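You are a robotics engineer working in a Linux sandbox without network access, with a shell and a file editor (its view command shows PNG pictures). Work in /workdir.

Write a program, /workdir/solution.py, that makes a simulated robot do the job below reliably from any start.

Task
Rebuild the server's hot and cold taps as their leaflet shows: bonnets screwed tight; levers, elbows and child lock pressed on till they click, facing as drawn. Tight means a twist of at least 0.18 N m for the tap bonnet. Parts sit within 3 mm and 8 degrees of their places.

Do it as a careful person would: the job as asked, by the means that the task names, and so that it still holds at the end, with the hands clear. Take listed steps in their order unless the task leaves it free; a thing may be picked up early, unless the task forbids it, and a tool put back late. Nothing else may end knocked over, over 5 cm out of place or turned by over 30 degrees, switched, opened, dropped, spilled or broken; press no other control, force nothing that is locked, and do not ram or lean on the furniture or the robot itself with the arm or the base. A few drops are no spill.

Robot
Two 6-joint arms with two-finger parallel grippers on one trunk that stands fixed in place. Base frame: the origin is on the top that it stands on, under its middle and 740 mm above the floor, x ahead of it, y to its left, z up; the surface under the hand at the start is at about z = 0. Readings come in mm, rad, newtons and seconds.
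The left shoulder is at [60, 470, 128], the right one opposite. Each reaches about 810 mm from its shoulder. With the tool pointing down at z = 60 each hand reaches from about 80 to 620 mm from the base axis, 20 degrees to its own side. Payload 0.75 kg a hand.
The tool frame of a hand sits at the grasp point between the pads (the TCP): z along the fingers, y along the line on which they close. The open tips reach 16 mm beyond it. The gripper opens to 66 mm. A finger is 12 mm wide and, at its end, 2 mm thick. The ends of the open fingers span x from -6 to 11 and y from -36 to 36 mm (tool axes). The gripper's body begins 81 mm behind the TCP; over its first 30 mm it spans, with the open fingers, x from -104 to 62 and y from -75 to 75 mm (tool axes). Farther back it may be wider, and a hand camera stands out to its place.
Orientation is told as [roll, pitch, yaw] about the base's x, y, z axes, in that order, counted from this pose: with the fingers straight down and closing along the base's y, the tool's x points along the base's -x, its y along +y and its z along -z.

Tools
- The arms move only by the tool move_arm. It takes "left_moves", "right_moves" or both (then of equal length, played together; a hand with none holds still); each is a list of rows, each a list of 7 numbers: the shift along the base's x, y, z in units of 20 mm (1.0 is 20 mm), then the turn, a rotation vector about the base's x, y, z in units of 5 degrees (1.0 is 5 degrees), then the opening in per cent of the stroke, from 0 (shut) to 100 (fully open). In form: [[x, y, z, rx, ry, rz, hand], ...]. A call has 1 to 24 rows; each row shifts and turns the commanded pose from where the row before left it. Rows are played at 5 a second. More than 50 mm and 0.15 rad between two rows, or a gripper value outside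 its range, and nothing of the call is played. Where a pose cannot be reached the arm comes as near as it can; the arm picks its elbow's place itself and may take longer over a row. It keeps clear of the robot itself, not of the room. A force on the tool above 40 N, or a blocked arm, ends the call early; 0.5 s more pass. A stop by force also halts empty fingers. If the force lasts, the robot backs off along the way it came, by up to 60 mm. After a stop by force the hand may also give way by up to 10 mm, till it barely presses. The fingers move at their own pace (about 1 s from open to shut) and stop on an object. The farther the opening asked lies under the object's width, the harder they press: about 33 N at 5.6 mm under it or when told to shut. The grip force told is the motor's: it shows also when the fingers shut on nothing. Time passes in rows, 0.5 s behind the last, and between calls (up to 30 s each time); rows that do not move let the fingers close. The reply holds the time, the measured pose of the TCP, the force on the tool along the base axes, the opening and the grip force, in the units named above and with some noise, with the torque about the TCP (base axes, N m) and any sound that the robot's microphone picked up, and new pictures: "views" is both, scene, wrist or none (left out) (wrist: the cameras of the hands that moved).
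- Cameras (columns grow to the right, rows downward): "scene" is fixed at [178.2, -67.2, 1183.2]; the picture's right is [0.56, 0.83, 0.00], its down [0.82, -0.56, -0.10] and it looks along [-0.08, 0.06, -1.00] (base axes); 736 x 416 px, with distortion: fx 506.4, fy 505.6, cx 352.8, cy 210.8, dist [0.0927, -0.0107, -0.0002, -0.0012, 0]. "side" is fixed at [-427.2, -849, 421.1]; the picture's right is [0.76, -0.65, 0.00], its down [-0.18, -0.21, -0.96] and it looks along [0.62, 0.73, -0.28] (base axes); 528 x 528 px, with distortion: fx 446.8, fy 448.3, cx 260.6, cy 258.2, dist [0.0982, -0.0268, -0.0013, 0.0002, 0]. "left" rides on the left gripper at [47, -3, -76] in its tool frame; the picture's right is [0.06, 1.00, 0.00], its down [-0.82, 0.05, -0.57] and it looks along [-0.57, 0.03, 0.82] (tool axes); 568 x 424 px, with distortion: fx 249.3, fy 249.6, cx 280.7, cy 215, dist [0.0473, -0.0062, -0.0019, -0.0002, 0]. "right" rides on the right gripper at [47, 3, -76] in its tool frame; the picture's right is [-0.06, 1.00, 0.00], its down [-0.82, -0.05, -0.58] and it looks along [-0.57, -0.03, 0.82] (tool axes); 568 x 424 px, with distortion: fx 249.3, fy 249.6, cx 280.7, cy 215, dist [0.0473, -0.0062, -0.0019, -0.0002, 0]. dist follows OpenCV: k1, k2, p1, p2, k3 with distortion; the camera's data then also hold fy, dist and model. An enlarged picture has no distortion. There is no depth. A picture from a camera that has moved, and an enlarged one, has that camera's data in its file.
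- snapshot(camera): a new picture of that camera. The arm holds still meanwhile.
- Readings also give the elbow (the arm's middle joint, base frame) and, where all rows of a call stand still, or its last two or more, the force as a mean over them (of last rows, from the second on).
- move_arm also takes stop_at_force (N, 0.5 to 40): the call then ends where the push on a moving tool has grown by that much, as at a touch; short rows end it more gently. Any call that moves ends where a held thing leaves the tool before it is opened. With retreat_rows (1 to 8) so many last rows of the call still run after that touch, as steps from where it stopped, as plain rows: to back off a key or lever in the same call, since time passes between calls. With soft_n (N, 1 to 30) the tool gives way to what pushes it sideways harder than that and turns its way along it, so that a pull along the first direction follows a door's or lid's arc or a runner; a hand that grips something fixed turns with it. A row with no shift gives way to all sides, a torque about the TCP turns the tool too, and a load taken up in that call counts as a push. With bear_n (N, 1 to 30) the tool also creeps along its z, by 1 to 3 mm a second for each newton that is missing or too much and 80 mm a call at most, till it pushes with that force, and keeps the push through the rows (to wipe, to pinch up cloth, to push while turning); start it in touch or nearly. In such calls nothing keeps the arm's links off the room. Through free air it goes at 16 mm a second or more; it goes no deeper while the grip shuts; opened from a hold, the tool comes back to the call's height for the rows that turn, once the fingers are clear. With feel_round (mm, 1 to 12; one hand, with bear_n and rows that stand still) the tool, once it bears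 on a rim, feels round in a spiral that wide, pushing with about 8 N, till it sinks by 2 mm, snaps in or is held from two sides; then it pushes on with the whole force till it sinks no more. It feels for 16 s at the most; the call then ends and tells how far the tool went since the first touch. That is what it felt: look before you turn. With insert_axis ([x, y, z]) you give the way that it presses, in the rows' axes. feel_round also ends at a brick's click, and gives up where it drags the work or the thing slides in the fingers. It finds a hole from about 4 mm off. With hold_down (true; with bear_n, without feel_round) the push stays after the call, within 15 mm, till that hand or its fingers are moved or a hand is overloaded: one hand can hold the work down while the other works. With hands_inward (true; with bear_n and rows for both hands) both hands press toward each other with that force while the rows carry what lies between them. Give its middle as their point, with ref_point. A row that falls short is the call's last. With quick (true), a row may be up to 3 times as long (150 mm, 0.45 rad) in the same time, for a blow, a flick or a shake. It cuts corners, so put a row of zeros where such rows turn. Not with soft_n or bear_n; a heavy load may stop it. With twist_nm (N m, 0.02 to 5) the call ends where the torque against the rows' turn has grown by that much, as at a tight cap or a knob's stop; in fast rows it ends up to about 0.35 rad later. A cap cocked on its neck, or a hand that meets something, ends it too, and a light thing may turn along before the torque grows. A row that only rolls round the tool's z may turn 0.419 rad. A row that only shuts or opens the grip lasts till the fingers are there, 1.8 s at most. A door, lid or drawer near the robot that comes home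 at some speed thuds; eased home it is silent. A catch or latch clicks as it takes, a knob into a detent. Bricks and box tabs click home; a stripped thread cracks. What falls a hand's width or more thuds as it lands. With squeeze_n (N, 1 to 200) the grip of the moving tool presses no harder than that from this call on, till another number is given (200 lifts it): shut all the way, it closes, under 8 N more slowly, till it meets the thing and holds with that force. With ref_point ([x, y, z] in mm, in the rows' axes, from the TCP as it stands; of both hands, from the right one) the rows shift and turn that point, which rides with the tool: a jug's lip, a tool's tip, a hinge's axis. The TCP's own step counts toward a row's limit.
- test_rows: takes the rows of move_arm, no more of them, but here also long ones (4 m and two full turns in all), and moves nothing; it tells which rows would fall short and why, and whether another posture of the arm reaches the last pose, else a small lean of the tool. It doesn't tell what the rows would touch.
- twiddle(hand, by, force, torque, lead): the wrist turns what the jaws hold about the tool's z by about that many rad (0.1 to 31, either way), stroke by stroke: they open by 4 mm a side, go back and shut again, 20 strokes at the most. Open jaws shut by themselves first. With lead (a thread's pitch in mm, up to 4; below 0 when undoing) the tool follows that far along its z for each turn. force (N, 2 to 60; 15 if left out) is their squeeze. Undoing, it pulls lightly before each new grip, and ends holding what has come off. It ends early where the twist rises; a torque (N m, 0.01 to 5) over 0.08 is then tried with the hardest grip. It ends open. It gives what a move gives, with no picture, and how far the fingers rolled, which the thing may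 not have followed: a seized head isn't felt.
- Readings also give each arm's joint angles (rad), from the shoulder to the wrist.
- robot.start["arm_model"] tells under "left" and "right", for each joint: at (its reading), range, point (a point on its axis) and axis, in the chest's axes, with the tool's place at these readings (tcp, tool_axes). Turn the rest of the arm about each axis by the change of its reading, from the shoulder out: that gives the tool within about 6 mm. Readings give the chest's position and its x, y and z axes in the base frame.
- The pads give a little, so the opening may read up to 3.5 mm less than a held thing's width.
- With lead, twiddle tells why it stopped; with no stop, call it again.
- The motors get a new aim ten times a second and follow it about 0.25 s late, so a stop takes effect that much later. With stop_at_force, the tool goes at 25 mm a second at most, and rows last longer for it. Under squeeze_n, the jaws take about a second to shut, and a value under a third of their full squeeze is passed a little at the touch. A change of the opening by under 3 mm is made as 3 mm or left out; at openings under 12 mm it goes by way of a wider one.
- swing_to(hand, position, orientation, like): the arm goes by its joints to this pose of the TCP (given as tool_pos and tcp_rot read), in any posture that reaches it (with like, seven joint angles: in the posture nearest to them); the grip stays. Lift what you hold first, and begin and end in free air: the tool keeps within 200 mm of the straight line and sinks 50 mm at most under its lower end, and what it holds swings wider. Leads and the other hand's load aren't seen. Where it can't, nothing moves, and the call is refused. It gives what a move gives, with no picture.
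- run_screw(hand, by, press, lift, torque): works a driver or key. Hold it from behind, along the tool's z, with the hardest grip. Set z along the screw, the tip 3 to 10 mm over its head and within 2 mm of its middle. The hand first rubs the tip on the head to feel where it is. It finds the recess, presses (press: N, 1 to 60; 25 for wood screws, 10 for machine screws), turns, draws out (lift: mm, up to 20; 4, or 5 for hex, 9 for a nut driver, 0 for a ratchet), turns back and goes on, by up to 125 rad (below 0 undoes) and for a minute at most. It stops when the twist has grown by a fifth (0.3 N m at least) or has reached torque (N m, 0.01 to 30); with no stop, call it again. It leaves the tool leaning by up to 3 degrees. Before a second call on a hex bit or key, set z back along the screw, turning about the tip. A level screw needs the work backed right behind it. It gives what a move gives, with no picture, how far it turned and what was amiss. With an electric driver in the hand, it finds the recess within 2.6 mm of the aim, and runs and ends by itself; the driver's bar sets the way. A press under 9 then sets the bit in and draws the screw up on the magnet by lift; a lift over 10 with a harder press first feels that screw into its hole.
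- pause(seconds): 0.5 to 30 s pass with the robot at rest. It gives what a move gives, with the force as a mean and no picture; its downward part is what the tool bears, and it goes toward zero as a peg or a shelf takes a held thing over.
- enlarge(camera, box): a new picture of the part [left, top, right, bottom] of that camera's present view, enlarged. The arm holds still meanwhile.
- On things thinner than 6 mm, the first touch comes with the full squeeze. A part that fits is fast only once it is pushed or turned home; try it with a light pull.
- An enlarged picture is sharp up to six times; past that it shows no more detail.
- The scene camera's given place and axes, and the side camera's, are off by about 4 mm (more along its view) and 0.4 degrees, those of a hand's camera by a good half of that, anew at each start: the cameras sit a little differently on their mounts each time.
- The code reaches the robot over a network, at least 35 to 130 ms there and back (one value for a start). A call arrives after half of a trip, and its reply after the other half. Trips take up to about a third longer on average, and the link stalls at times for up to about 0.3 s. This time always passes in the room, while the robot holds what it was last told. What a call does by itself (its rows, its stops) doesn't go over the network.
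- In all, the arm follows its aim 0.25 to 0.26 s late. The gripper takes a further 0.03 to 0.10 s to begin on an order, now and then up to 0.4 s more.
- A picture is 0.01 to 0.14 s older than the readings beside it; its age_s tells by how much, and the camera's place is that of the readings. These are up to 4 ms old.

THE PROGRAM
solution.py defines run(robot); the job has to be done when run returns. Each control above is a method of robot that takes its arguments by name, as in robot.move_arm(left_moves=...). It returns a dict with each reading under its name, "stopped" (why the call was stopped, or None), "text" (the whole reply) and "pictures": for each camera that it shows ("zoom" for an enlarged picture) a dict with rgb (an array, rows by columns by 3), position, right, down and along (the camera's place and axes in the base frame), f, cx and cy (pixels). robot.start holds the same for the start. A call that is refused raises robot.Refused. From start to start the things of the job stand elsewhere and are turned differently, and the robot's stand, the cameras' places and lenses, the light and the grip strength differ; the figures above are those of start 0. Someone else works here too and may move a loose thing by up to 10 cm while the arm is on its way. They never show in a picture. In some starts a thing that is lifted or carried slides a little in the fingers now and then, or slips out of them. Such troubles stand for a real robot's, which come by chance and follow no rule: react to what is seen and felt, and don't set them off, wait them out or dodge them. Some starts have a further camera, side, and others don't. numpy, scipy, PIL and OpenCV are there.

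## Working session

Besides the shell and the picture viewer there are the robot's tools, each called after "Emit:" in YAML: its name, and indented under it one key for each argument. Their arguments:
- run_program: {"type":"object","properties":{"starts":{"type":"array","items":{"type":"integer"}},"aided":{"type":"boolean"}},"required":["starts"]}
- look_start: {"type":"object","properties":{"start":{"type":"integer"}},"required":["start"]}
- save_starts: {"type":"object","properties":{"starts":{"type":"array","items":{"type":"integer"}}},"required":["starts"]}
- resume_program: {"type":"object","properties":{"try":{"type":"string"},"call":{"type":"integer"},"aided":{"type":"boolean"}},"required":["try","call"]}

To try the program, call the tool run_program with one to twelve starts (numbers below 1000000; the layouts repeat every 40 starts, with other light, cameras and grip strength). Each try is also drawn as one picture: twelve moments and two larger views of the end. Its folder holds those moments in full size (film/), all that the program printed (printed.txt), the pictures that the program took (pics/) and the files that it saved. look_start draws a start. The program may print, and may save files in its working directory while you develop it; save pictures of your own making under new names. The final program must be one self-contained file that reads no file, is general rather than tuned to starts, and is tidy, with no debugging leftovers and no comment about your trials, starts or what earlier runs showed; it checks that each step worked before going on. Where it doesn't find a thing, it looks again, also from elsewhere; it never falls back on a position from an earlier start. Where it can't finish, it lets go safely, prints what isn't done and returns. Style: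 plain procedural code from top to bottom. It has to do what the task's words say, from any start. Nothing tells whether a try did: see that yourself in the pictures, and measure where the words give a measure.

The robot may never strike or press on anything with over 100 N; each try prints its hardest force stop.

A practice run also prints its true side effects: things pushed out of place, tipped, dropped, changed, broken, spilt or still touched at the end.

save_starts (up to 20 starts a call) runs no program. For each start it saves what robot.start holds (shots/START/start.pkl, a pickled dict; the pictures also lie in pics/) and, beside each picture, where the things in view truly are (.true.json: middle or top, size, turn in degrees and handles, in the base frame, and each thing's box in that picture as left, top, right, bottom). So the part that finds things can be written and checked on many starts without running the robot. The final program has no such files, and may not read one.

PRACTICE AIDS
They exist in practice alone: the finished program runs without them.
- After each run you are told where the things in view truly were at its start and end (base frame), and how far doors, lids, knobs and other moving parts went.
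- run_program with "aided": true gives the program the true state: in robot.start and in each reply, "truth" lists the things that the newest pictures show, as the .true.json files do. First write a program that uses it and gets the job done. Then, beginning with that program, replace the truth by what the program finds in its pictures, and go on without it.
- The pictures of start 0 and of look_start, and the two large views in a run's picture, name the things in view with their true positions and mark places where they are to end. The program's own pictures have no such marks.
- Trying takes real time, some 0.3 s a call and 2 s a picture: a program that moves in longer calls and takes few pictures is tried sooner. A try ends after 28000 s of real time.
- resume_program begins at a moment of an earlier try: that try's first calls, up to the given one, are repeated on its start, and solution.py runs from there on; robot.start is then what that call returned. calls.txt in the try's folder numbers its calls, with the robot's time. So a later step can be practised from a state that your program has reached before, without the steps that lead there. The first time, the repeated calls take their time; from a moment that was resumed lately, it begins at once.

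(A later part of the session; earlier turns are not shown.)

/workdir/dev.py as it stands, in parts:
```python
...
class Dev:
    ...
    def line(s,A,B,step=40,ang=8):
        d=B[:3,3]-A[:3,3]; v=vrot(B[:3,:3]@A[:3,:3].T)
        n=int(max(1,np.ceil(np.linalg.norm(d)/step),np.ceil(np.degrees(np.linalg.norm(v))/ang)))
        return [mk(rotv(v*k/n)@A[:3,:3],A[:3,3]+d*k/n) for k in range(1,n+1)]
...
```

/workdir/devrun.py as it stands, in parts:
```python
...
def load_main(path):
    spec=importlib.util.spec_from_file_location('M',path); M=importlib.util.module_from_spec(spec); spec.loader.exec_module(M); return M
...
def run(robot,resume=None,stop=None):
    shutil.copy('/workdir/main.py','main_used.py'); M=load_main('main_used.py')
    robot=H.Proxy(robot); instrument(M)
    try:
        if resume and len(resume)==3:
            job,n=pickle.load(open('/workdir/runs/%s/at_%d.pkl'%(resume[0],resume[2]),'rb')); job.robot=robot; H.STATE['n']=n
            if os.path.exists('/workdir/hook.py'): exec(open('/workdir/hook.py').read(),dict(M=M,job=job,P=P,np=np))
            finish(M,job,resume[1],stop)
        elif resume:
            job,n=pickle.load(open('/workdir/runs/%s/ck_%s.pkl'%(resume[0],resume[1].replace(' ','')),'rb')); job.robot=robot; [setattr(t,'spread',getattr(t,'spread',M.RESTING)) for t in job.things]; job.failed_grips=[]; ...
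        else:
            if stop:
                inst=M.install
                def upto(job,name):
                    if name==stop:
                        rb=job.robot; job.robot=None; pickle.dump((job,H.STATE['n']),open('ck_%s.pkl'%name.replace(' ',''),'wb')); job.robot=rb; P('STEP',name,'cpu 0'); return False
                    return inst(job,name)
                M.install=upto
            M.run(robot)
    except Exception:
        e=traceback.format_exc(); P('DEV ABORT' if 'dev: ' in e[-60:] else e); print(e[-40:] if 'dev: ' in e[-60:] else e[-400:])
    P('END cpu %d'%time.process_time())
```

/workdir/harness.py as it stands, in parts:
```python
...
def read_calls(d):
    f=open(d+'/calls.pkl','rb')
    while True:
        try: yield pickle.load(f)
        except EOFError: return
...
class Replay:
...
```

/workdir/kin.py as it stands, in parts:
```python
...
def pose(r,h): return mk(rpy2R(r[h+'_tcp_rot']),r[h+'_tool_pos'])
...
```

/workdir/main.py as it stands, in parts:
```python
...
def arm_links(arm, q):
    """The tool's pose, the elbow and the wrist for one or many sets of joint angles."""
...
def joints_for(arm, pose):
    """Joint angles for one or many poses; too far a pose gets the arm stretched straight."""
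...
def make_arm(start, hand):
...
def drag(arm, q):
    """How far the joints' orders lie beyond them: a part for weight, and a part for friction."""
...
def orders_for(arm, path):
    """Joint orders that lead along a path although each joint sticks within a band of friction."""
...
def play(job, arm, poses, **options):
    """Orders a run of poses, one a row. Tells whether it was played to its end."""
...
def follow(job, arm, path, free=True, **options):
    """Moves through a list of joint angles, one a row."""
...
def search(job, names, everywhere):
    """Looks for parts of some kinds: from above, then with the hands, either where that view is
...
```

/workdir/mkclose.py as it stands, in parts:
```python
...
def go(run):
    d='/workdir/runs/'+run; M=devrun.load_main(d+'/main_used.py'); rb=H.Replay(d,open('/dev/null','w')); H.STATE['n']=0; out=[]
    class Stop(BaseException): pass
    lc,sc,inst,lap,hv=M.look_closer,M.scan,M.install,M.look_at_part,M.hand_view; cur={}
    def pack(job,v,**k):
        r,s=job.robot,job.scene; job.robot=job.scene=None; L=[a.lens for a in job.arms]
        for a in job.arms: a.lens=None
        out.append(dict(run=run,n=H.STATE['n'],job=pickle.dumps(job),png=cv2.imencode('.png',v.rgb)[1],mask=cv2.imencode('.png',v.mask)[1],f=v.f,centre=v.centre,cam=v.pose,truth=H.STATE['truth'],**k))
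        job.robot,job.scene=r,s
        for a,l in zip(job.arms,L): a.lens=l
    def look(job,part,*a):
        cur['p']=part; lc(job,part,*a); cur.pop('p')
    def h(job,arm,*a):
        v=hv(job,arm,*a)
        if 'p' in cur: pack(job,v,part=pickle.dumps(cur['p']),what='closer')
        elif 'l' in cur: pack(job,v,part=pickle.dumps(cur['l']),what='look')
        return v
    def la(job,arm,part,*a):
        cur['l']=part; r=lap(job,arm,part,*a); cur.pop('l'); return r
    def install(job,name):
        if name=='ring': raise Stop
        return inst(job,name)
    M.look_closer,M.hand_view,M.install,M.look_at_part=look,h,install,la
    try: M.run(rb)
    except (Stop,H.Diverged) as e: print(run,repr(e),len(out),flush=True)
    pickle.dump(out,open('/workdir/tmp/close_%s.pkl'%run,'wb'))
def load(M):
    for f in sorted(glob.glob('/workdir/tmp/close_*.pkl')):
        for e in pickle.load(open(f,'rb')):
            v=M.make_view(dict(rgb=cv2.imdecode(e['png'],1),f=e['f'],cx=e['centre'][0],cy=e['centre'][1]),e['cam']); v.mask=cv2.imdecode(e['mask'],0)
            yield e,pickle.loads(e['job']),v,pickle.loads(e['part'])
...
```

```bash
cd /workdir && cat harness.py | head -120; python - <<'E'
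import harness as H
for n,(name,kw,r) in enumerate(H.read_calls('runs/045_start1028')):
    if n==714:
        for t in r['truth']: print(t)
        print(r['text'][:1500]); break
E
```

```text
"""dev only: logging proxy + monkeypatches"""
import sys,os,pickle,time,traceback,json
os.environ.setdefault('OMP_NUM_THREADS','1'); os.environ.setdefault('OPENBLAS_NUM_THREADS','1')
import numpy as np, cv2
cv2.setNumThreads(1)
np.set_printoptions(precision=2,suppress=True,linewidth=220)
OUT=None; STATE=dict(n=0,k=0,t=0,truth=None,dir='.')
def P(*a):
    print('%6.1f #%d'%(STATE['t'],STATE['n']),*a,file=OUT,flush=True)
def extra(r): return [l for l in r['text'].split('\n') if l and not l.startswith(('stops so far','left_','right_','chest','time','left joints','right joints'))]
def strip(r):
    e=dict(r); e['pictures']={c:{k:v for k,v in p.items() if k!='rgb'} for c,p in r.get('pictures',{}).items()}; return e
class Proxy:
    def __init__(s,robot):
        global OUT
        s._r=robot; s.start=robot.start; s.Refused=robot.Refused; OUT=open('out.txt','w'); s._f=open('calls.pkl','wb')
        STATE['truth']=robot.start.get('truth'); pickle.dump(('start',{},robot.start),s._f)
    def __getattr__(s,name):
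        def call(**kw):
            STATE['n']+=1
            try: r=getattr(s._r,name)(**kw)
            except s.Refused as e:
                P('REFUSED',name,e); pickle.dump((name,kw,str(e)),s._f); s._f.flush(); STATE['n']-=0; raise
            e=strip(r)
            for c,p in r.get('pictures',{}).items(): e['pictures'][c]['png']=cv2.imencode('.png',p['rgb'],[cv2.IMWRITE_PNG_COMPRESSION,1])[1].tobytes()
            pickle.dump((name,kw,e),s._f); s._f.flush()
            STATE['t']=r.get('time',STATE['t'])
            if r.get('truth'): STATE['truth']=r['truth']
            if name not in('enlarge','snapshot'):
                x=extra(r)
                if x or r.get('stopped'): P('  <%s>'%name,{k:v for k,v in kw.items() if 'moves' not in k and k not in('like','position','orientation')},' | '.join(x).replace('; the commanded pose is now the measured one',' [cmd=meas]').replace('(the readings are from after the stop)',''))
            return r
        return call
def read_calls(d):
    f=open(d+'/calls.pkl','rb')
    while True:
        try: yield pickle.load(f)
        except EOFError: return
def unpng(r):
    for p in r.get('pictures',{}).values():
        if 'png' in p: p['rgb']=cv2.imdecode(np.frombuffer(p['png'],np.uint8),1)
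    return r
class Diverged(BaseException): pass
class Replay:
    class Refused(Exception): pass
    def __init__(s,d,out=sys.stdout):
        global OUT
        OUT=out; s._it=read_calls(d); s.start=next(s._it)[2]; STATE['truth']=s.start.get('truth')
    def __getattr__(s,name):
        def call(**kw):
            STATE['n']+=1
            try: n,k,r=next(s._it)
            except StopIteration: raise Diverged('end')
            if n!=name: raise Diverged(f"call {STATE['n']}: {name} vs logged {n}")
            if isinstance(r,str): raise s.Refused(r)
            STATE['t']=r.get('time',STATE['t'])
            if r.get('truth'): STATE['truth']=r['truth']
            return unpng(r)
        return call
def draw(M,view,shape,pose,screens=(),col=(0,255,0),im=None,step=1.5):
    if im is None:
        im=np.ascontiguousarray(view.rgb[:,:,::-1]); m=cv2.morphologyEx(view.mask,cv2.MORPH_GRADIENT,np.ones((2,2),np.uint8)); im[m>0]=(255,120,0)
    pts,_=M.outline(view,shape,pose,step,screens)
    for x,y in M.pixels(view,M.apply(pose,pts)): cv2.circle(im,(int(x*8),int(y*8)),6,col,-1,cv2.LINE_AA,3)
    return im
def instrument(M,save=True):
    fit=M.fit; os.makedirs(STATE['dir']+'/fits',exist_ok=True)
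    def fit2(view,shape,pose,about,spread,*a,**k):
        f=fit(view,shape,pose,about,spread,*a,**k)
        name=next((n for n,s in M.SHAPES.items() if len(s)==len(shape) and s[0].half is shape[0].__dict__.get('half')),'unit' if shape is M.UNIT else 'other')
        if STATE.get('quiet'): return f
        d=M.six_of(np.linalg.inv(about)@f.pose@np.linalg.inv(pose)@about); STATE['k']+=1
        P('  fit%d'%STATE['k'],name,'q%.2f'%f.quality,'n',f.count,'d',d[:3].round(1),np.degrees(d[3:]).round(1),'at',f.pose[:3,3].round(1))
        if save: cv2.imwrite(STATE['dir']+'/fits/%03d.jpg'%STATE['k'],draw(M,view,shape,f.pose,k.get('screens',())),[cv2.IMWRITE_JPEG_QUALITY,88])
        return f
    M.fit=fit2
def truth(name,near=None):
    t=[t for t in STATE['truth'] or [] if name in t['name']]
    if near is not None: t.sort(key=lambda t:np.linalg.norm(np.array(t['centre'])-near))
    return t
{'name': 'valve cup', 'centre': [342.0, -12.0, 60.0], 'size': [20.0, 20.0, 20.0], 'yaw': -69.0, 'tilt': 0, 'foot_top_z': [50.0, 70.0]}
{'name': 'valve stem', 'centre': [342.0, -12.0, 82.0], 'size': [14.0, 14.0, 52.0], 'yaw': -94.0, 'tilt': 0, 'foot_top_z': [56.0, 108.0]}
{'name': 'valve spring', 'centre': [343.0, -12.0, 81.0], 'size': [14.0, 14.0, 16.0], 'yaw': 101.0, 'tilt': 0, 'foot_top_z': [73.0, 89.0]}
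{'name': 'sealing ring', 'centre': [342.0, -12.0, 69.0], 'size': [37.0, 37.0, 5.0], 'yaw': -45.0, 'tilt': 0, 'foot_top_z': [66.0, 71.0]}
{'name': 'valve cup', 'centre': [342.0, -108.0, 60.0], 'size': [20.0, 20.0, 20.0], 'yaw': 30.0, 'tilt': 0, 'foot_top_z': [50.0, 70.0]}
{'name': 'valve stem', 'centre': [342.0, -108.0, 82.0], 'size': [14.0, 14.0, 52.0], 'yaw': 118.0, 'tilt': 0, 'foot_top_z': [56.0, 108.0]}
{'name': 'valve spring', 'centre': [342.0, -108.0, 81.0], 'size': [14.0, 14.0, 16.0], 'yaw': 112.0, 'tilt': 0, 'foot_top_z': [73.0, 89.0]}
{'name': 'sealing ring', 'centre': [342.0, -108.0, 69.0], 'size': [37.0, 37.0, 5.0], 'yaw': -63.0, 'tilt': 0, 'foot_top_z': [66.0, 71.0]}
{'name': 'tap bonnet', 'centre': [342.0, -12.0, 83.0], 'size': [37.0, 37.0, 23.0], 'yaw': 39.0, 'tilt': 0, 'foot_top_z': [71.0, 94.0]}
{'name': 'red tap lever', 'centre': [213.0, -320.0, 13.0], 'size': [26.0, 63.0, 26.0], 'yaw': 45.0, 'tilt': 0, 'foot_top_z': [0.0, 26.0]}
{'name': 'inlet elbow', 'centre': [415.0, -11.0, 92.0], 'size': [18.0, 38.0, 28.0], 'yaw': -90.0, 'tilt': 1, 'foot_top_z': [78.0, 107.0]}
{'name': 'tap bonnet', 'centre': [342.0, -108.0, 83.0], 'size': [37.0, 37.0, 23.0], 'yaw': 156.0, 'tilt': 0, 'foot_top_z': [71.0, 94.0]}
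{'name': 'blue tap lever', 'centre': [263.0, -15.0, 10.0], 'size': [26.0, 63.0, 19.0], 'yaw': -46.0, 'tilt': 0, 'foot_top_z': [0.0, 19.0]}
{'name': 'inlet elbow', 'centre': [414.0, -108.0, 78.0], 'size': [18.0, 38.0, 28.0], 'yaw': -90.0, 'tilt': 0, 'foot_top_z': [64.0, 92.0]}
{'name': 'child lock button', 'centre': [302.0, -439.0, 7.0], 'size': [18.0, 18.0, 14.0], 'yaw': 134.0, 'tilt': 0, 'foot_top_z': [0.0, 14.0]}
{'name': 'tap leaflet', 'centre': [648.0, -17.0, 133.0], 'size': [420.0, 193.0, 265.0], 'yaw': -92.0, 'tilt': 0, 'foot_top_z': [0.0, 265.0]}
time: 1186.1
left_tool_pos: [272.6, 534.9, 288.1]
left_tcp_rot: [0.004, -0.009, 0.356]
left_ft_force: [0.8, -0.5, 0.0]
left_torque: [0.01, -0.01, -0.01]
left_width: 65.6
left_gripper_force: 0.0
left_joint angles: [-0.293, -0.436, 0.0, 1.798, -0.005, 1.773, 0.063]
left_elbow: [-10.0, 448.8, 425.1]
right_tool_pos: [405.4, -9.4, 109.2]
right_tcp_rot: [0.025, -0.147, 0.051]
right_ft_force: [-11.0, -15.9, -4.1]
right_torque: [0.3, -0.09, 0.03]
right_width: 17.2
right_gripper_force: 7.4
right_joint angles: [0.962, 0.784, 0.0, 0.761, -0.101, 1.489, 0.913]
right_elbow: [205.1, -262.1, 299.0]
right joints allow a turn about the tool's z of: [2.094, -3.84]
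chest position: [0.1, 0.2, 128.1]
chest axes: [[1.0, 0.0, 0.0], [0.0, 1.0, 0.0], [0.0, 0.0, 1.0]]
```

```bash
cd /workdir && cat > tmp/el.py <<'E'
import glob,re,sys
for f in sorted(sum([glob.glob('runs/%s*/out.txt'%p) for p in sys.argv[1:]],[])):
    L=open(f).read().split('\n'); on=False; s=''
    for l in L:
        if '== elbow' in l:
            on='side None' not in l
            if on: s=f[5:8]+f[14:-8]+' '+re.search(r'side (\S+ \w)',l).group(1)+' sort'+re.search(r'sort (\[.*?\])',l).group(1).replace(' ','')
        elif on and ' held' in l:
            m=re.search(r'w(\S+) d (\[.*?\]) (\[.*?\])',l); s+=' w'+m.group(1)
            t=eval(m.group(3))
            if max(map(abs,t))>2: s+=str(t).replace(' ','')
        elif on and 'lowered' in l:
            m=re.search(r'from (\[.*?\]) to (\[.*?\]).*lean (\d+)',l); s+=' | %s>%s L%s'%(m.group(1).replace(' ',''),m.group(2).replace(' ',''),m.group(3))
        elif on and 'INSPECT' in l:
            m=re.search(r'col\S+ (\[.*?\]) (tilt\d+)',l); print(s,'=>',m.group(1).replace(' ',''),m.group(2)); on=False
E
python tmp/el.py 043 045 | cut -c1-260
```

```text
0431009 1 l sort[0,-8,0] w14.7 w14.7 w14.7 | [0.4,0.1,0.1]>[0.8,-1.1,5.1] L7 => [-0.7,0.5,5.9] tilt17
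0431009 1 l sort[0,-8,0] w17.2 w17.2 w17.2 | [0.0,0.2,0.3]>[2.1,-0.1,3.5] L7 => [-0.8,0.4,5.3] tilt14
0431009 1 l sort[0,-8,0] w17.5 w17.5 w17.5 | [-0.2,0.2,0.2]>[-0.2,-0.7,0.9] L8 => [-0.5,0.4,1.8] tilt0
0431009 -1 l sort[0,-8,0] w15.0 w15.4 w17.0 | [-0.3,0.2,-0.2]>[0.4,-0.6,7.2] L6 => [-0.4,0.1,1.5] tilt0
0431011 -1 r sort[0,0,0] w13.9 w14.5 w17.2 | [-0.2,-0.5,-0.6]>[-0.5,0.1,0.1] L0 => [-0.6,0.2,1.5] tilt0
0431011 1 r sort[0,-15,0] w13.9 w14.9 w17.2 | [-0.4,0.0,0.3]>[0.3,0.2,-1.4] L14 => [-0.6,0.1,2.0] tilt0
0431013 -1 r sort[0,0,0] w15.1 w15.9 w17.1 | [-0.1,-0.3,-0.3]>[0.1,-0.4,2.3] L1 => [-0.6,0.1,1.5] tilt0
0431013 1 r sort[0,0,0] w15.1 w15.1 w17.1 | [0.1,0.1,0.4]>[-1.1,-0.2,-1.3] L1 => [-0.7,-0.4,2.1] tilt0
0431015 -1 r sort[0,0,0] w14.1 w14.6 w17.1 | [-0.1,0.8,-0.8]>[0.3,0.3,-0.2] L0 => [-0.7,-0.4,1.6] tilt0
0431015 1 l sort[0,0,0] w14.2 w14.7 w17.0 | [-1.6,0.8,0.4]>[2.2,-1.0,8.1] L1 => [0.1,0.4,4.7] tilt3
0431016 1 l sort[0,0,0] w13.9 w13.9 w13.9 | [0.2,0.0,-0.3]>[-0.1,0.3,0.6] L1 => [-0.3,0.2,2.1] tilt0
0431016 -1 l sort[0,0,0] w14.3 w14.3 w17.0 | [0.4,-0.2,0.3]>[0.9,-1.0,6.2] L1 => [-0.6,0.3,1.4] tilt0
0431017 1 l sort[0,0,0] w14.3 w15.2 w17.2 | [0.4,-0.0,-0.4]>[-1.0,0.5,0.3] L0 => [-0.4,0.5,1.9] tilt0
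0431017 -1 r sort[0,-15,0] w14.5 w14.5 w17.2 | [-0.2,0.1,-1.2]>[0.4,0.5,1.6] L15 => [-0.6,0.4,0.5] tilt0
0431018 1 l sort[0,8,0] w14.0 w14.0 w14.0 | [-0.0,-0.2,0.1]>[0.1,-0.4,5.9] L6 => [-0.2,0.8,6.3] tilt14
0431018 -1 l sort[1,-8,0] w37.6[0,-3,0] w37.6 w37.6 | [-0.1,-0.2,-1.3]>[-0.5,-1.6,0.9] L4 => [-0.5,0.1,1.5] tilt0
0431018 1 l sort[0,0,0] w14.6 w14.6 w17.2 | [0.2,-0.3,-0.2]>[0.1,-0.0,1.0] L1 => [-0.6,0.4,1.7] tilt0
0431019 1 l sort[0,0,0] w13.9 w14.7 w17.1 | [0.2,0.1,1.1]>[-1.1,0.5,2.6] L0 => [-0.5,0.2,1.2] tilt0
0431019 -1 r sort[0,0,0] w14.1 w14.1 w17.1 | [0.1,0.1,1.1]>[1.1,-0.5,0.2] L1 => [-0.7,-0.0,0.8] tilt0
0431020 -1 r sort[0,0,0] w14.4 w16.0 w17.2 | [0.2,-0.1,-0.8]>[1.1,0.4,5.4] L0 => [-0.8,0.1,1.0] tilt0
0431020 1 l sort[0,0,0] w14.8 w15.2 w17.2 | [-0.1,-0.3,-0.9]>[0.9,0.6,1.2] L1 => [-0.6,0.1,2.0] tilt0
0431022 1 l sort[0,0,0] w13.8 w14.5[0,0,3] w17.0 | [0.0,0.2,-0.5]>[0.9,-0.7,0.4] L0 => [-0.3,0.2,2.0] tilt0
0431022 -1 l sort[0,0,0] w14.0 w15.0 w17.2 | [-0.4,-0.3,-0.1]>[-0.6,0.1,-0.2] L0 => [-0.6,-0.0,1.4] tilt0
0431026 1 l sort[0,0,0] w14.9 w14.9 w14.9 | [0.1,-0.4,1.3]>[0.2,-0.2,-0.5] L0 => [-0.6,0.1,1.6] tilt0
0431026 -1 l sort[0,0,0] w15.1 w15.4 w17.0 | [-0.1,-0.0,-0.7]>[1.0,-0.9,7.9] L1 => [1.7,-0.3,1.7] tilt0
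0431039 1 l sort[0,0,0] w14.3 w14.3 w14.3 | [-0.3,0.1,0.5]>[0.8,-0.0,1.5] L0 => [-0.5,0.1,2.1] tilt0
0431039 -1 r sort[0,-8,0] w14.6 w14.6 w17.1 | [-0.3,0.2,0.1]>[-1.2,-0.3,-1.5] L7 => [-0.6,0.2,0.7] tilt0
0451024 1 l sort[0,-8,0] w14.6 w14.6 w14.6 | [-0.4,0.1,0.4]>[0.7,-0.8,4.5] L7 w14.6 w14.6 | [0.1,0.0,0.7]>[0.1,0.0,1.0] L8 => [-0.3,0.3,1.4] tilt0
0451024 -1 r sort[0,0,0] w14.6 w14.6 w16.9 | [0.3,0.3,-0.9]>[-0.1,-0.1,0.9] L1 => [-0.5,-0.4,1.4] tilt0
0451027 1 l sort[0,0,0] w14.8 w14.8 w17.1 | [-0.3,-0.2,1.1]>[-0.5,-0.3,1.4] L1 => [0.1,0.1,1.7] tilt0
0451027 -1 r sort[0,0,0] w15.2 w15.2 w17.1 | [-0.3,-0.1,0.2]>[-1.0,0.1,-1.4] L1 => [-0.4,0.4,0.9] tilt0
0451028 -1 r sort[0,0,0] w14.2 w14.2 w17.2 | [0.2,0.3,-1.0]>[1.4,0.4,6.7] L0 w17.2[1,6,-2] w17.2 | [-0.2,-0.2,-1.1]>[3.7,1.8,9.9] L7 w17.4[0,7,-3] w17.4 w17.4 | [-0.0,0.3,-0.8]>[0.2,0.1,3.0] L15 => [-0.3,-0.1,2.3] tilt2
0451028 1 r sort[0,-8,0] w14.4 w14.6 w17.2 | [0.2,0.5,1.7]>[1.9,3.2,10.4] L8 w17.2 w17.2 | [1.2,1.7,3.1]>[0.9,3.4,11.3] L9 w17.2 w17.2 | [2.9,2.6,6.0]>[2.5,2.8,11.3] L10 => [1.8,3.1,13.5] tilt1
0451028 1 r sort[0,-8,0] w14.6 w15.2 w17.6 | [1.2,3.4,6.5]>[1.3,3.3,12.2] L8 w17.6 w17.6 | [1.8,4.3,8.0]>[2.4,4.1,9.5] L8 w17.6 w17.6 | [1.4,3.3,6.0]>[3.8,1.4,6.1] L8 => [-1.2,-0.2,8.3] tilt22
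0451028 1 r sort[0,8,0] => [0.0,-0.0,0.0] tilt0
0451028 1 r sort[0,-8,0] w14.0 w14.8 w17.2 | [0.2,1.1,3.9]>[1.1,2.6,8.4] L7 w17.2[0,4,-2] w17.2 | [1.3,1.6,1.4]>[1.7,1.4,9.4] L12 w17.2[0,4,-2] w17.2 | [0.6,0.9,1.9]>[2.1,3.0,10.7] L17 => [1.4,3.5,13.1] tilt1
0451030 1 l sort[0,0,0] w14.7 w14.7 w17.1 | [-0.0,-0.3,0.8]>[0.3,-0.2,6.4] L1 w17.1 w17.1 | [-0.3,-0.3,-0.6]>[2.1,-0.6,6.9] L2 w17.1[1,10,3] w17.1 w17.1 | [0.5,0.1,1.1]>[5.3,-0.9,10.0] L11 => [5.3,-1.0,12.9] tilt1
0451030 1 l sort[0,0,0] w15.0 w15.0 w15.0 | [0.1,0.3,0.7]>[0.8,-0.1,0.9] L0 => [-0.4,0.5,1.5] tilt0
0451030 -1 r sort[0,-8,0] w14.7 w15.0 w17.5 | [-0.1,-0.5,-0.8]>[0.3,-0.7,0.3] L7 => [-0.8,-0.2,1.7] tilt0
0451031 1 l sort[0,0,0] w14.1 w14.1 w14.1 | [0.1,-0.2,-0.6]>[0.1,0.4,0.3] L0 => [-0.2,0.5,1.7] tilt0
0451031 -1 r sort[0,0,0] w14.1 w14.8 w17.1 | [-0.4,-0.2,-1.0]>[-0.3,-0.7,-0.8] L1 => [-0.6,0.4,0.7] tilt0
0451032 1 l sort[0,0,0] w15.0 w15.0 w15.0 | [0.2,-0.2,1.4]>[0.4,-0.1,-0.0] L0 => [-0.4,0.3,1.5] tilt0
0451032 -1 r sort[0,0,0] w14.0 w14.0 w17.1 | [-0.1,-0.1,-1.0]>[-0.8,-0.0,-0.4] L0 => [-0.6,0.4,0.9] tilt0
0451033 -1 r sort[0,0,0] w15.1 w15.1 w17.2 | [-0.6,1.5,0.3]>[2.8,0.1,6.1] L0 w17.4[0,11,-4] w17.2 w17.2 | [-0.4,-0.1,-0.4]>[3.8,1.5,9.4] L11 w17.4[0,5,0] w17.4[0,3,0] | [-0.2,0.1,1.1]>[2.9,-0.3,6.1] L20 => [-1.0,-0.2,6.9] tilt20
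0451033 -1 r sort[0,0,0] w15.1 w15.1 w15.1 | [-0.5,-0.6,-1.1]>[1.0,-0.0,1.1] L0 => [-0.8,-0.0,1.6] tilt0
0451033 1 r sort[0,0,0] w15.1 w15.1 w17.2 | [-0.1,-0.3,0.4]>[0.0,0.2,-1.6] L1 => [-0.6,-0.6,2.2] tilt0
0451035 -1 r sort[0,0,0] w15.6 w15.6 w15.6 | [-0.4,0.1,-1.3]>[0.6,-0.2,1.4] L0 => [-0.8,-0.1,1.7] tilt0
0451035 1 r sort[0,0,0] w15.4 w15.4 w16.7 | [0.0,0.5,-0.1]>[-0.6,-0.8,2.1] L1 => [-0.8,-0.3,2.1] tilt0
```

```bash
cd /workdir && cat > mkfol.py <<'E'
"""dev: replay runs, store every follow(): start q, path, orders, end q, lag"""
import sys,pickle,numpy as np,harness as H,devrun,os
for run in sys.argv[1:]:
    if os.path.exists('tmp/fol_%s.pkl'%run): continue
    d='/workdir/runs/'+run; M=devrun.load_main(d+'/main_used.py'); rb=H.Replay(d,open('/dev/null','w')); H.STATE['n']=0; R=[]
    fol=M.follow; play=M.play; box={}
    def f(job,arm,path,free=True,**k):
        box['f']=dict(path=np.array(path),free=free,sense=M.orders_for(arm,path)[1],by=sys._getframe(1).f_code.co_name,by2=sys._getframe(2).f_code.co_name); return fol(job,arm,path,free,**k)
    def p(job,arm,poses,**k):
        e=dict(box.pop('f',{}),hand=arm.hand,q0=arm.q.copy(),o0=M.joints_for(arm,arm.order)+arm.offsets,lag=arm.lag.copy(),known=arm.order_known,orders=M.joints_for(arm,np.array(poses))+arm.offsets)
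        r=play(job,arm,poses,**k); e.update(n=H.STATE['n'],done=r,q1=arm.q.copy(),F=job.reply[arm.hand+'_ft_force'],drag=M.drag(arm,arm.q),pose=arm.pose.copy(),sh=arm.shoulder,held=bool(getattr(job,'in_hand',None))); R.append(e); return r
    M.follow=f; M.play=p
    try: M.run(rb)
    except BaseException as e: print(run,repr(e)[:80])
    pickle.dump(R,open('tmp/fol_%s.pkl'%run,'wb')); print(run,len(R))
E
(timeout 570 python mkfol.py 045_start1028 045_start1033 045_start1030 > tmp/f1.txt 2>&1 &) ; timeout 570 python mkfol.py 045_start1036 045_start1024 045_start1027 045_start1031; cat tmp/f1.txt
```

```text
(no output)
```

```bash
cd /workdir; ls -la tmp/fol_* 2>&1; cat tmp/f1.txt; ps aux | grep -E "mkfol|python" | grep -v grep | head; ls mkfol.py; cat solution.py
```

```text
-rw-r--r-- 1 agent agent  828693 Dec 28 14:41 tmp/fol_045_start1024.pkl
-rw-r--r-- 1 agent agent  754386 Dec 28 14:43 tmp/fol_045_start1027.pkl
-rw-r--r-- 1 agent agent 1169545 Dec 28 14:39 tmp/fol_045_start1028.pkl
-rw-r--r-- 1 agent agent  951196 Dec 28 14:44 tmp/fol_045_start1033.pkl
-rw-r--r-- 1 agent agent  716364 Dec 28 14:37 tmp/fol_045_start1036.pkl
mkfol.py
import sys; sys.path.insert(0,'/workdir')
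import devrun
def run(robot): devrun.run(robot,None,None)
```

```bash
cd /workdir && cat > tmp/j.py <<'E'
import pickle,sys,numpy as np
np.set_printoptions(precision=0,suppress=True,linewidth=200)
R=pickle.load(open('tmp/fol_%s.pkl'%sys.argv[1],'rb'))
for e in R:
    if int(sys.argv[2])<=e['n']<=int(sys.argv[3]) and 'path' in e:
        k=[0,1,2,4]
        print(e['n'],e['by2'][:6],len(e['path']),'want',(1e3*(e['path'][-1]-e['q0']))[k],'got',(1e3*(e['q1']-e['q0']))[k],'ord-q',(1e3*(e['orders'][-1]-e['q1']))[k],'sense',e['sense'][k],'lag',(1e3*e['lag'])[k],'w',(1e3*(e['drag'][0]))[1:3],'q3 %.2f'%e['q1'][2])
E
python tmp/j.py 045_start1028 705 739
```

```text
705 carry 22 want [ -267.   930. -1585.   658.] got [ -264.   960. -1647.   697.] ord-q [  4. -44.  75. -45.] sense [-1.  1.  1. -1.] lag [10. -9. 11. -3.] w [-36.   6.] q3 0.59
707 lower 3 want [ -4. -43. 125. -91.] got [  0. -30.  99. -78.] ord-q [  2. -81.  57. -33.] sense [-1. -1.  1. -1.] lag [  8. -20.  30. -17.] w [-46.  25.] q3 0.69
709 lower 2 want [ -2. -26.  63. -50.] got [ -0. -14.  32. -35.] ord-q [  3. -85.  62. -39.] sense [-1. -1.  1. -1.] lag [  7. -24.  30. -22.] w [-51.  24.] q3 0.72
710 settle 1 want [ -2. -12.  31. -15.] got [  0.  -9.   9. -11.] ord-q [  2. -80.  53. -34.] sense [-1. -1.  1. -1.] lag [  6. -28.  30. -27.] w [-55.  24.] q3 0.73
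711 settle 2 want [-2. -3. 22. -4.] got [-1. -5.  7. -9.] ord-q [  2. -76.  47. -27.] sense [-1. -1.  1. -1.] lag [  6. -30.  30. -28.] w [-56.  24.] q3 0.74
712 settle 2 want [-2.  2. 15.  4.] got [-1. -4.  8.  4.] ord-q [  2. -28.  39. -24.] sense [-1.  1.  1.  1.] lag [  5. -29.  30. -27.] w [-56.  24.] q3 0.75
713 settle 2 want [-1.  6.  8.  0.] got [ 0.  0.  5. -6.] ord-q [  1. -27.  34. -21.] sense [-1.  1.  1.  0.] lag [  5. -27.  30. -27.] w [-54.  24.] q3 0.75
714 settle 1 want [-1.  5.  2.  6.] got [-0.  4.  0.  6.] ord-q [  1. -28.  33. -24.] sense [-1.  1.  1.  1.] lag [  4. -25.  30. -27.] w [-52.  24.] q3 0.75
715 lower 20 want [ -1.   2.  37. -35.] got [ -1. -11.  28. -41.] ord-q [  6. -60.  40. -23.] sense [ 1. -1.  1. -1.] lag [  4. -24.  30. -27.] w [-51.  24.] q3 0.78
716 withdr 3 want [  0.   4. -64.  60.] got [  1.   7. -84.  54.] ord-q [  3. -32.  37. -18.] sense [ 0.  1. -1.  1.] lag [  4. -24.  30. -27.] w [-51.  24.] q3 0.70
717 carry 4 want [ -2.  23. -18.  52.] got [ -5.  33. -47.  59.] ord-q [  5. -84.  60. -34.] sense [-1. -1.  1. -1.] lag [  4. -25.  30. -25.] w [-52.  24.] q3 0.65
719 lower 3 want [ 10. -29. 103. -70.] got [ 10. -20.  68. -60.] ord-q [  7. -86.  67. -40.] sense [ 1. -1.  1. -1.] lag [  5. -29.  30. -27.] w [-56.  24.] q3 0.72
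721 lower 4 want [ -0.  -5.  39. -16.] got [ -0. -10.  30. -24.] ord-q [  5. -73.  41. -25.] sense [ 0. -1.  1. -1.] lag [  5. -30.  30. -30.] w [-57.  24.] q3 0.75
722 settle 2 want [0. 6. 9. 7.] got [ 1. -1.  2.  3.] ord-q [  4. -27.  39. -20.] sense [0. 1. 1. 1.] lag [  5. -28.  30. -27.] w [-55.  24.] q3 0.75
723 settle 2 want [-1.  6.  7.  5.] got [-0. 10. -7. 12.] ord-q [  2. -35.  46. -31.] sense [-1.  1.  1.  1.] lag [  5. -26.  30. -26.] w [-53.  24.] q3 0.74
724 settle 1 want [-1. -4. 14. -8.] got [  0.  -1.   2. -13.] ord-q [  4. -79.  44. -26.] sense [ 0. -1.  1. -1.] lag [  5. -27.  30. -28.] w [-54.  24.] q3 0.75
725 settle 1 want [-1. -3. 13.  5.] got [-1. -7.  9. -3.] ord-q [  2. -72.  35. -16.] sense [-1. -1.  1.  1.] lag [  5. -28.  30. -27.] w [-55.  24.] q3 0.75
726 settle 1 want [-0.  4.  4.  9.] got [-0. -0.  3.  1.] ord-q [  5. -28.  32. -13.] sense [0. 1. 1. 1.] lag [  5. -27.  30. -24.] w [-54.  24.] q3 0.76
727 lower 20 want [ -0.   4.  36. -27.] got [  1.  -4.  15. -19.] ord-q [  6. -65.  53. -31.] sense [ 1. -1.  1. -1.] lag [  5. -25.  30. -21.] w [-52.  24.] q3 0.77
728 withdr 3 want [  0.   5. -65.  60.] got [ -0.   6. -87.  63.] ord-q [  5. -31.  38. -21.] sense [ 0.  1. -1.  1.] lag [  5. -25.  30. -21.] w [-52.  24.] q3 0.69
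729 carry 4 want [-2. 18. -1. 26.] got [  2.  35. -44.  48.] ord-q [ -2. -90.  75. -46.] sense [-1. -1.  1. -1.] lag [  5. -26.  30. -22.] w [-53.  24.] q3 0.64
731 lower 3 want [  1. -45. 133. -97.] got [  4. -40. 102. -91.] ord-q [  2. -84.  63. -38.] sense [ 1. -1.  1. -1.] lag [  3. -30.  30. -30.] w [-57.  24.] q3 0.74
733 lower 4 want [-3.  1. 28. -4.] got [-2. -0.  3. -2.] ord-q [ -0. -34.  56. -35.] sense [-1.  1.  1. -1.] lag [  2. -30.  30. -30.] w [-57.  24.] q3 0.75
734 settle 2 want [-0.  1. 24. -2.] got [-0. -1.  3. -3.] ord-q [  2. -32.  53. -32.] sense [ 0.  1.  1. -1.] lag [  2. -30.  30. -30.] w [-56.  24.] q3 0.75
735 settle 2 want [ 0.  3. 22.  0.] got [-1.  1. -0. -1.] ord-q [  3. -32.  54. -29.] sense [0. 1. 1. 0.] lag [  2. -29.  30. -30.] w [-55.  24.] q3 0.75
736 settle 2 want [ 1.  1. 22.  1.] got [ 0.  7. -4.  2.] ord-q [  5. -39.  57. -29.] sense [1. 1. 1. 1.] lag [  2. -28.  30. -30.] w [-55.  24.] q3 0.74
737 settle 2 want [ 0. -5. 26. -1.] got [-1. -4.  8. -6.] ord-q [  4. -80.  50. -27.] sense [ 0. -1.  1. -1.] lag [  2. -30.  30. -30.] w [-57.  24.] q3 0.75
738 settle 2 want [ 1. -2. 18.  5.] got [-0. -9. 13. -6.] ord-q [  6. -71.  37. -14.] sense [ 1. -1.  1.  1.] lag [  2. -30.  30. -28.] w [-57.  24.] q3 0.77
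739 lower 20 want [  2.   7.  40. -23.] got [  3.  -2.  22. -20.] ord-q [  4. -67.  50. -29.] sense [ 1. -1.  1. -1.] lag [  3. -28.  30. -24.] w [-54.  24.] q3 0.79
```

```bash
cd /workdir && cat > tmp/j2.py <<'E'
import pickle,sys,numpy as np,main as M,harness as H,cv2
from scipy.spatial.transform import Rotation as Ro
runs=sys.argv[1:]; im=np.full((180*len(runs)*2,1300,3),255,np.uint8)
for ri,run in enumerate(runs):
    R=pickle.load(open('tmp/fol_%s.pkl'%run,'rb')); calls=[(c[0],c[2] if c[0]=='start' else c[1]) for c in H.read_calls('runs/'+run)]; st=calls[0][1]
    for hi,hand in enumerate(('left','right')):
        arm=M.make_arm(st,hand); y0=90+180*(2*ri+hi); sx=1300/len(calls)
        for d in(-5,0,5): cv2.line(im,(0,y0+d*10),(1300,y0+d*10),(200,200,200) if d else (0,0,0),1)
        cv2.putText(im,run[-4:]+hand,(5,y0-70),0,.5,(0,0,0))
        for n,c in enumerate(calls):
            if c[0]=='swing_to' and c[1]['hand']==hand: cv2.line(im,(int(n*sx),y0-80),(int(n*sx),y0+80),(255,0,255),1)
        for e in R:
            if e['hand']==hand and 'path' in e and e['done'] and e['free'] and np.all(e['sense'][:3]!=0) and np.all(np.abs(e['q1']-e['q0'])[:3]>.01):
                w,f=M.drag(arm,e['q1']); qp=e['orders'][-1]-w-e['sense']*f
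                d=M.arm_links(arm,e['q1'])[2]-M.arm_links(arm,qp)[2]
                for k,col in enumerate([(0,0,255),(0,160,0),(255,0,0)]): cv2.circle(im,(int(e['n']*sx),int(y0-10*d[k])),2,col,-1)
cv2.imwrite('tmp/a.png',im)
E
PYTHONPATH=. timeout 300 python tmp/j2.py 045_start1028 045_start1033 045_start1024
```

```text
Traceback (most recent call last):
  File "/workdir/tmp/j2.py", line 1, in <module>
    import pickle,sys,numpy as np,main as M,harness as H,cv2
  File "/workdir/main.py", line 8, in <module>
    import cv2
ModuleNotFoundError: No module named 'cv2'
```

View /workdir/tmp/a.png

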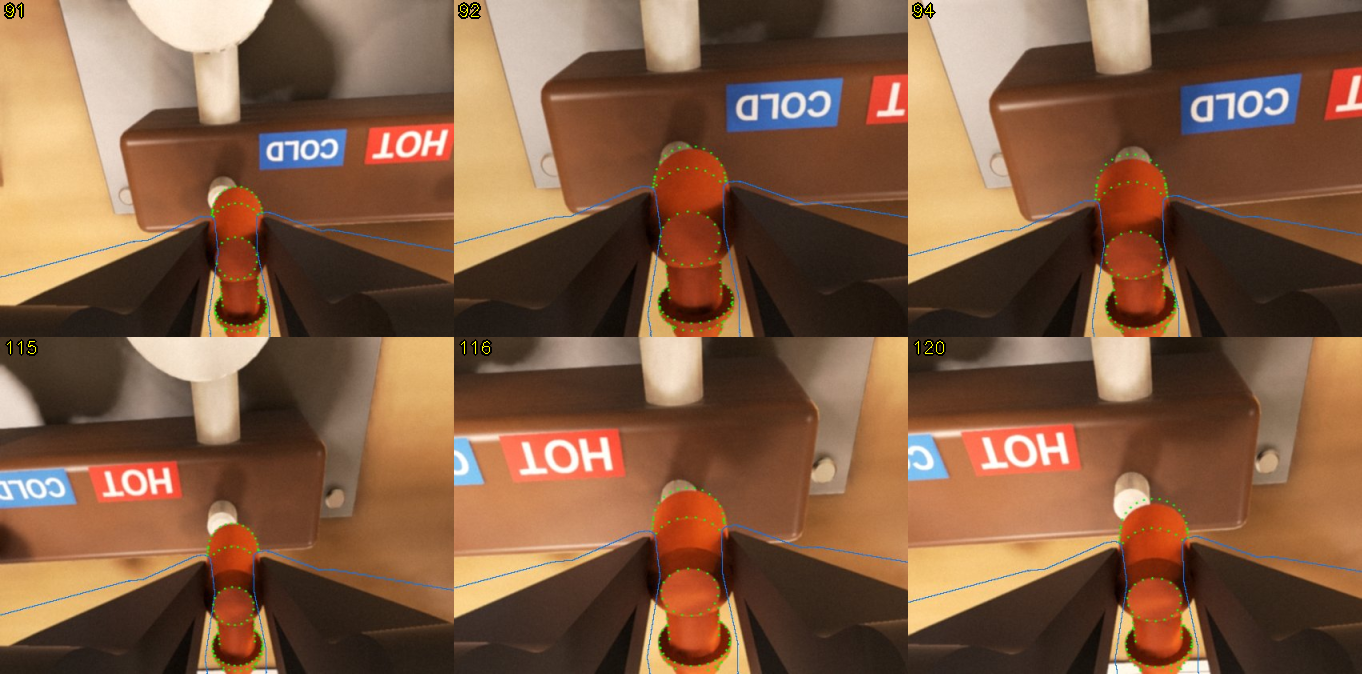

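```bash
cd /workdir && echo $PYTHONPATH | cut -c1-200; cat > py <<'E'
#!/bin/bash
PYTHONPATH=/workdir:$PYTHONPATH exec timeout 570 python "$@"
E
chmod +x py; ./py tmp/j2.py 045_start1028 045_start1033 045_start1024 && echo ok
```

```text
ok
```

View /workdir/tmp/a.png

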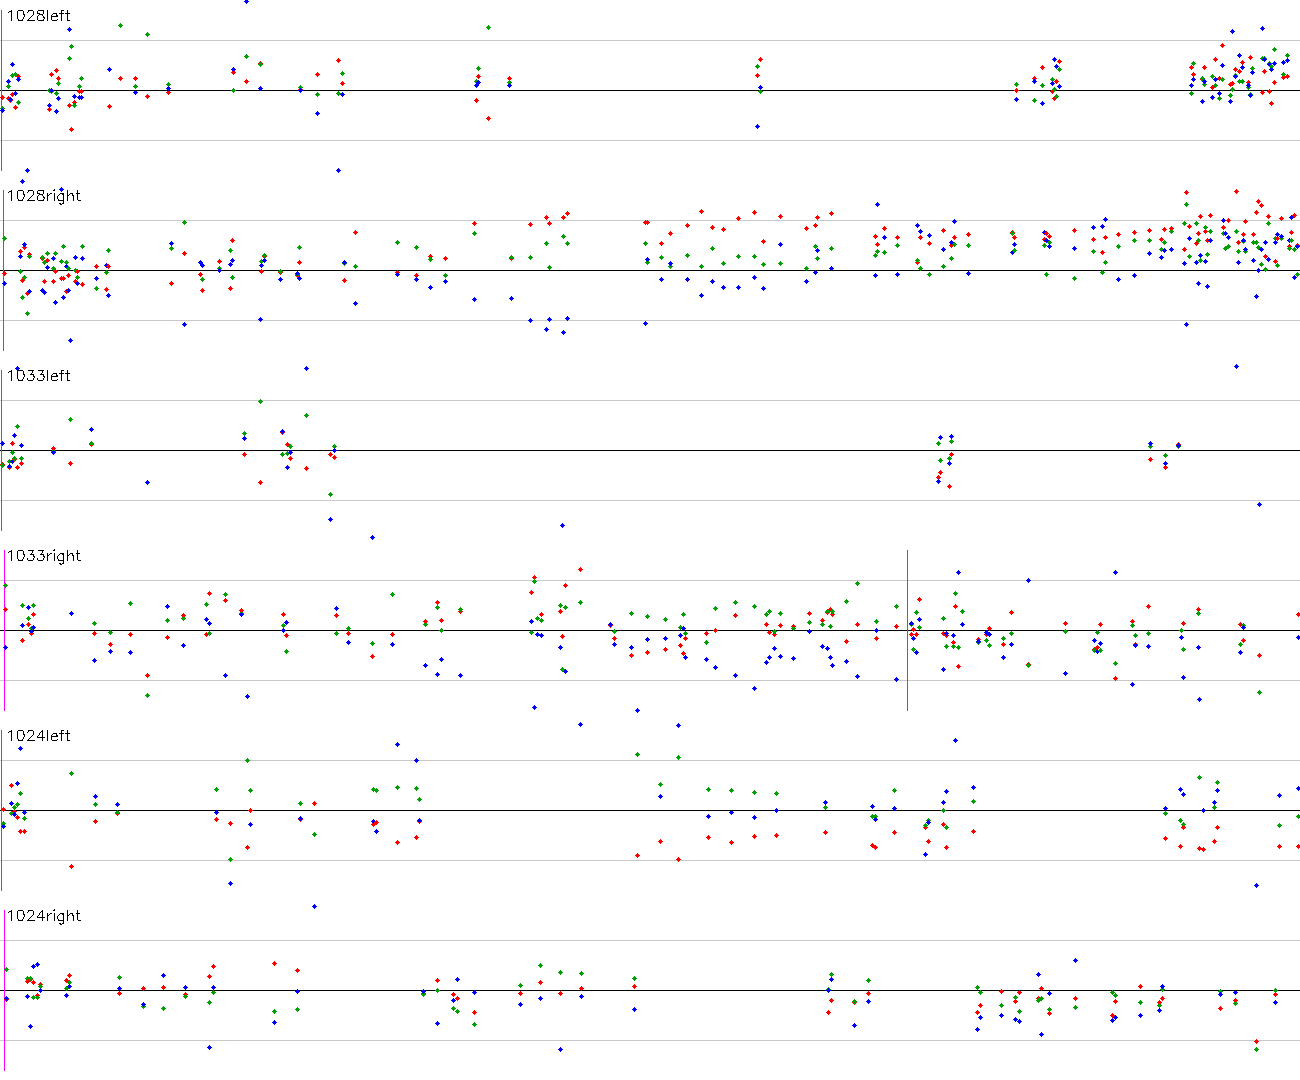

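```bash
cd /workdir && cat > tmp/j3.py <<'E'
import pickle,sys,numpy as np,main as M,harness as H
for run in sys.argv[1:]:
    R=pickle.load(open('tmp/fol_%s.pkl'%run,'rb')); calls=[(c[0],c[2] if c[0]=='start' else c[1]) for c in H.read_calls('runs/'+run)]; st=calls[0][1]
    for hand in ('left','right'):
        arm=M.make_arm(st,hand); D=[];N=[]
        for e in R:
            if e['hand']==hand and 'path' in e and e['done'] and e['free'] and np.all(e['sense'][:3]!=0) and np.all(np.abs(e['q1']-e['q0'])[:3]>.01):
                w,f=M.drag(arm,e['q1']); qp=e['orders'][-1]-w-e['sense']*f
                D.append(M.arm_links(arm,e['q1'])[2]-M.arm_links(arm,qp)[2]); N.append(e['n'])
        D=np.array(D); s=run[-4:]+hand+' n%d sd %s'%(len(D),np.sqrt((D**2).mean(0)).round(1))
        for dec in (1,2,3):
            c=np.zeros(3); C=[]
            for name,kw in calls:
                if name=='swing_to' and kw['hand']==hand: c=np.zeros(3)
                if name=='move_arm' and hand+'_moves' in kw:
                    r=np.array(kw[hand+'_moves'])[:,:3]; c=c+20*(r.round(dec)-r).sum(0)
                C.append(c)
            C=np.array(C)[N]; s+=' | dec%d size %s left %s'%(dec,np.sqrt((C**2).mean(0)).round(1),np.sqrt(((D-C)**2).mean(0)).round(1)) if dec>1 else ''
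        print(s)
E
./py tmp/j3.py 045_start1028 045_start1033 045_start1024 045_start1027 045_start1036
```

```text
1028left n63 sd [1.7 2.1 4. ] | dec2 size [1.9 3.6 2.3] left [3.2 3.  3.9] | dec3 size [0.2 0.1 0.1] left [1.8 2.1 4. ]
1028right n117 sd [3.6 2.2 3.1] | dec2 size [ 4.2  4.7 14. ] left [ 7.5  3.6 13.9] | dec3 size [0.2 0.1 0.2] left [3.4 2.2 3.1]
1033left n24 sd [1.6 1.8 4.6] | dec2 size [0.8 2.4 1.3] left [2.1 3.2 4.9] | dec3 size [0.1 0.1 0.2] left [1.7 1.9 4.6]
1033right n90 sd [2.  2.1 4. ] | dec2 size [ 5.6  1.9 12.6] left [ 5.7  3.4 14.5] | dec3 size [0.4 0.1 0.1] left [2.  2.1 4. ]
1024left n45 sd [2.8 2.2 5. ] | dec2 size [4.6 1.2 6.5] left [7.  2.8 7.7] | dec3 size [0.1 0.1 0.2] left [2.7 2.2 5.1]
1024right n48 sd [1.4 1.6 2.8] | dec2 size [2.3 1.  8.5] left [1.9 1.7 9.8] | dec3 size [0.1 0.1 0.2] left [1.5 1.6 2.7]
1027left n41 sd [1.2 2.2 4.5] | dec2 size [2.8 4.6 7.5] left [ 2.5  6.3 10.9] | dec3 size [0.1 0.2 0.1] left [1.2 2.1 4.6]
1027right n40 sd [2.3 1.6 4.5] | dec2 size [1.5 2.5 6.5] left [1.5 3.2 8.8] | dec3 size [0.1 0.1 0.4] left [2.3 1.6 4.5]
1036left n68 sd [2.  2.  3.9] | dec2 size [4.9 3.5 6.9] left [4.1 3.4 8.9] | dec3 size [0.1 0.1 0.3] left [2.  2.1 3.8]
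1036right n44 sd [1.7 1.7 3.1] | dec2 size [1.9 2.3 3.4] left [1.8 3.1 3.9] | dec3 size [0.1 0.1 0.1] left [1.6 1.7 3.1]
```

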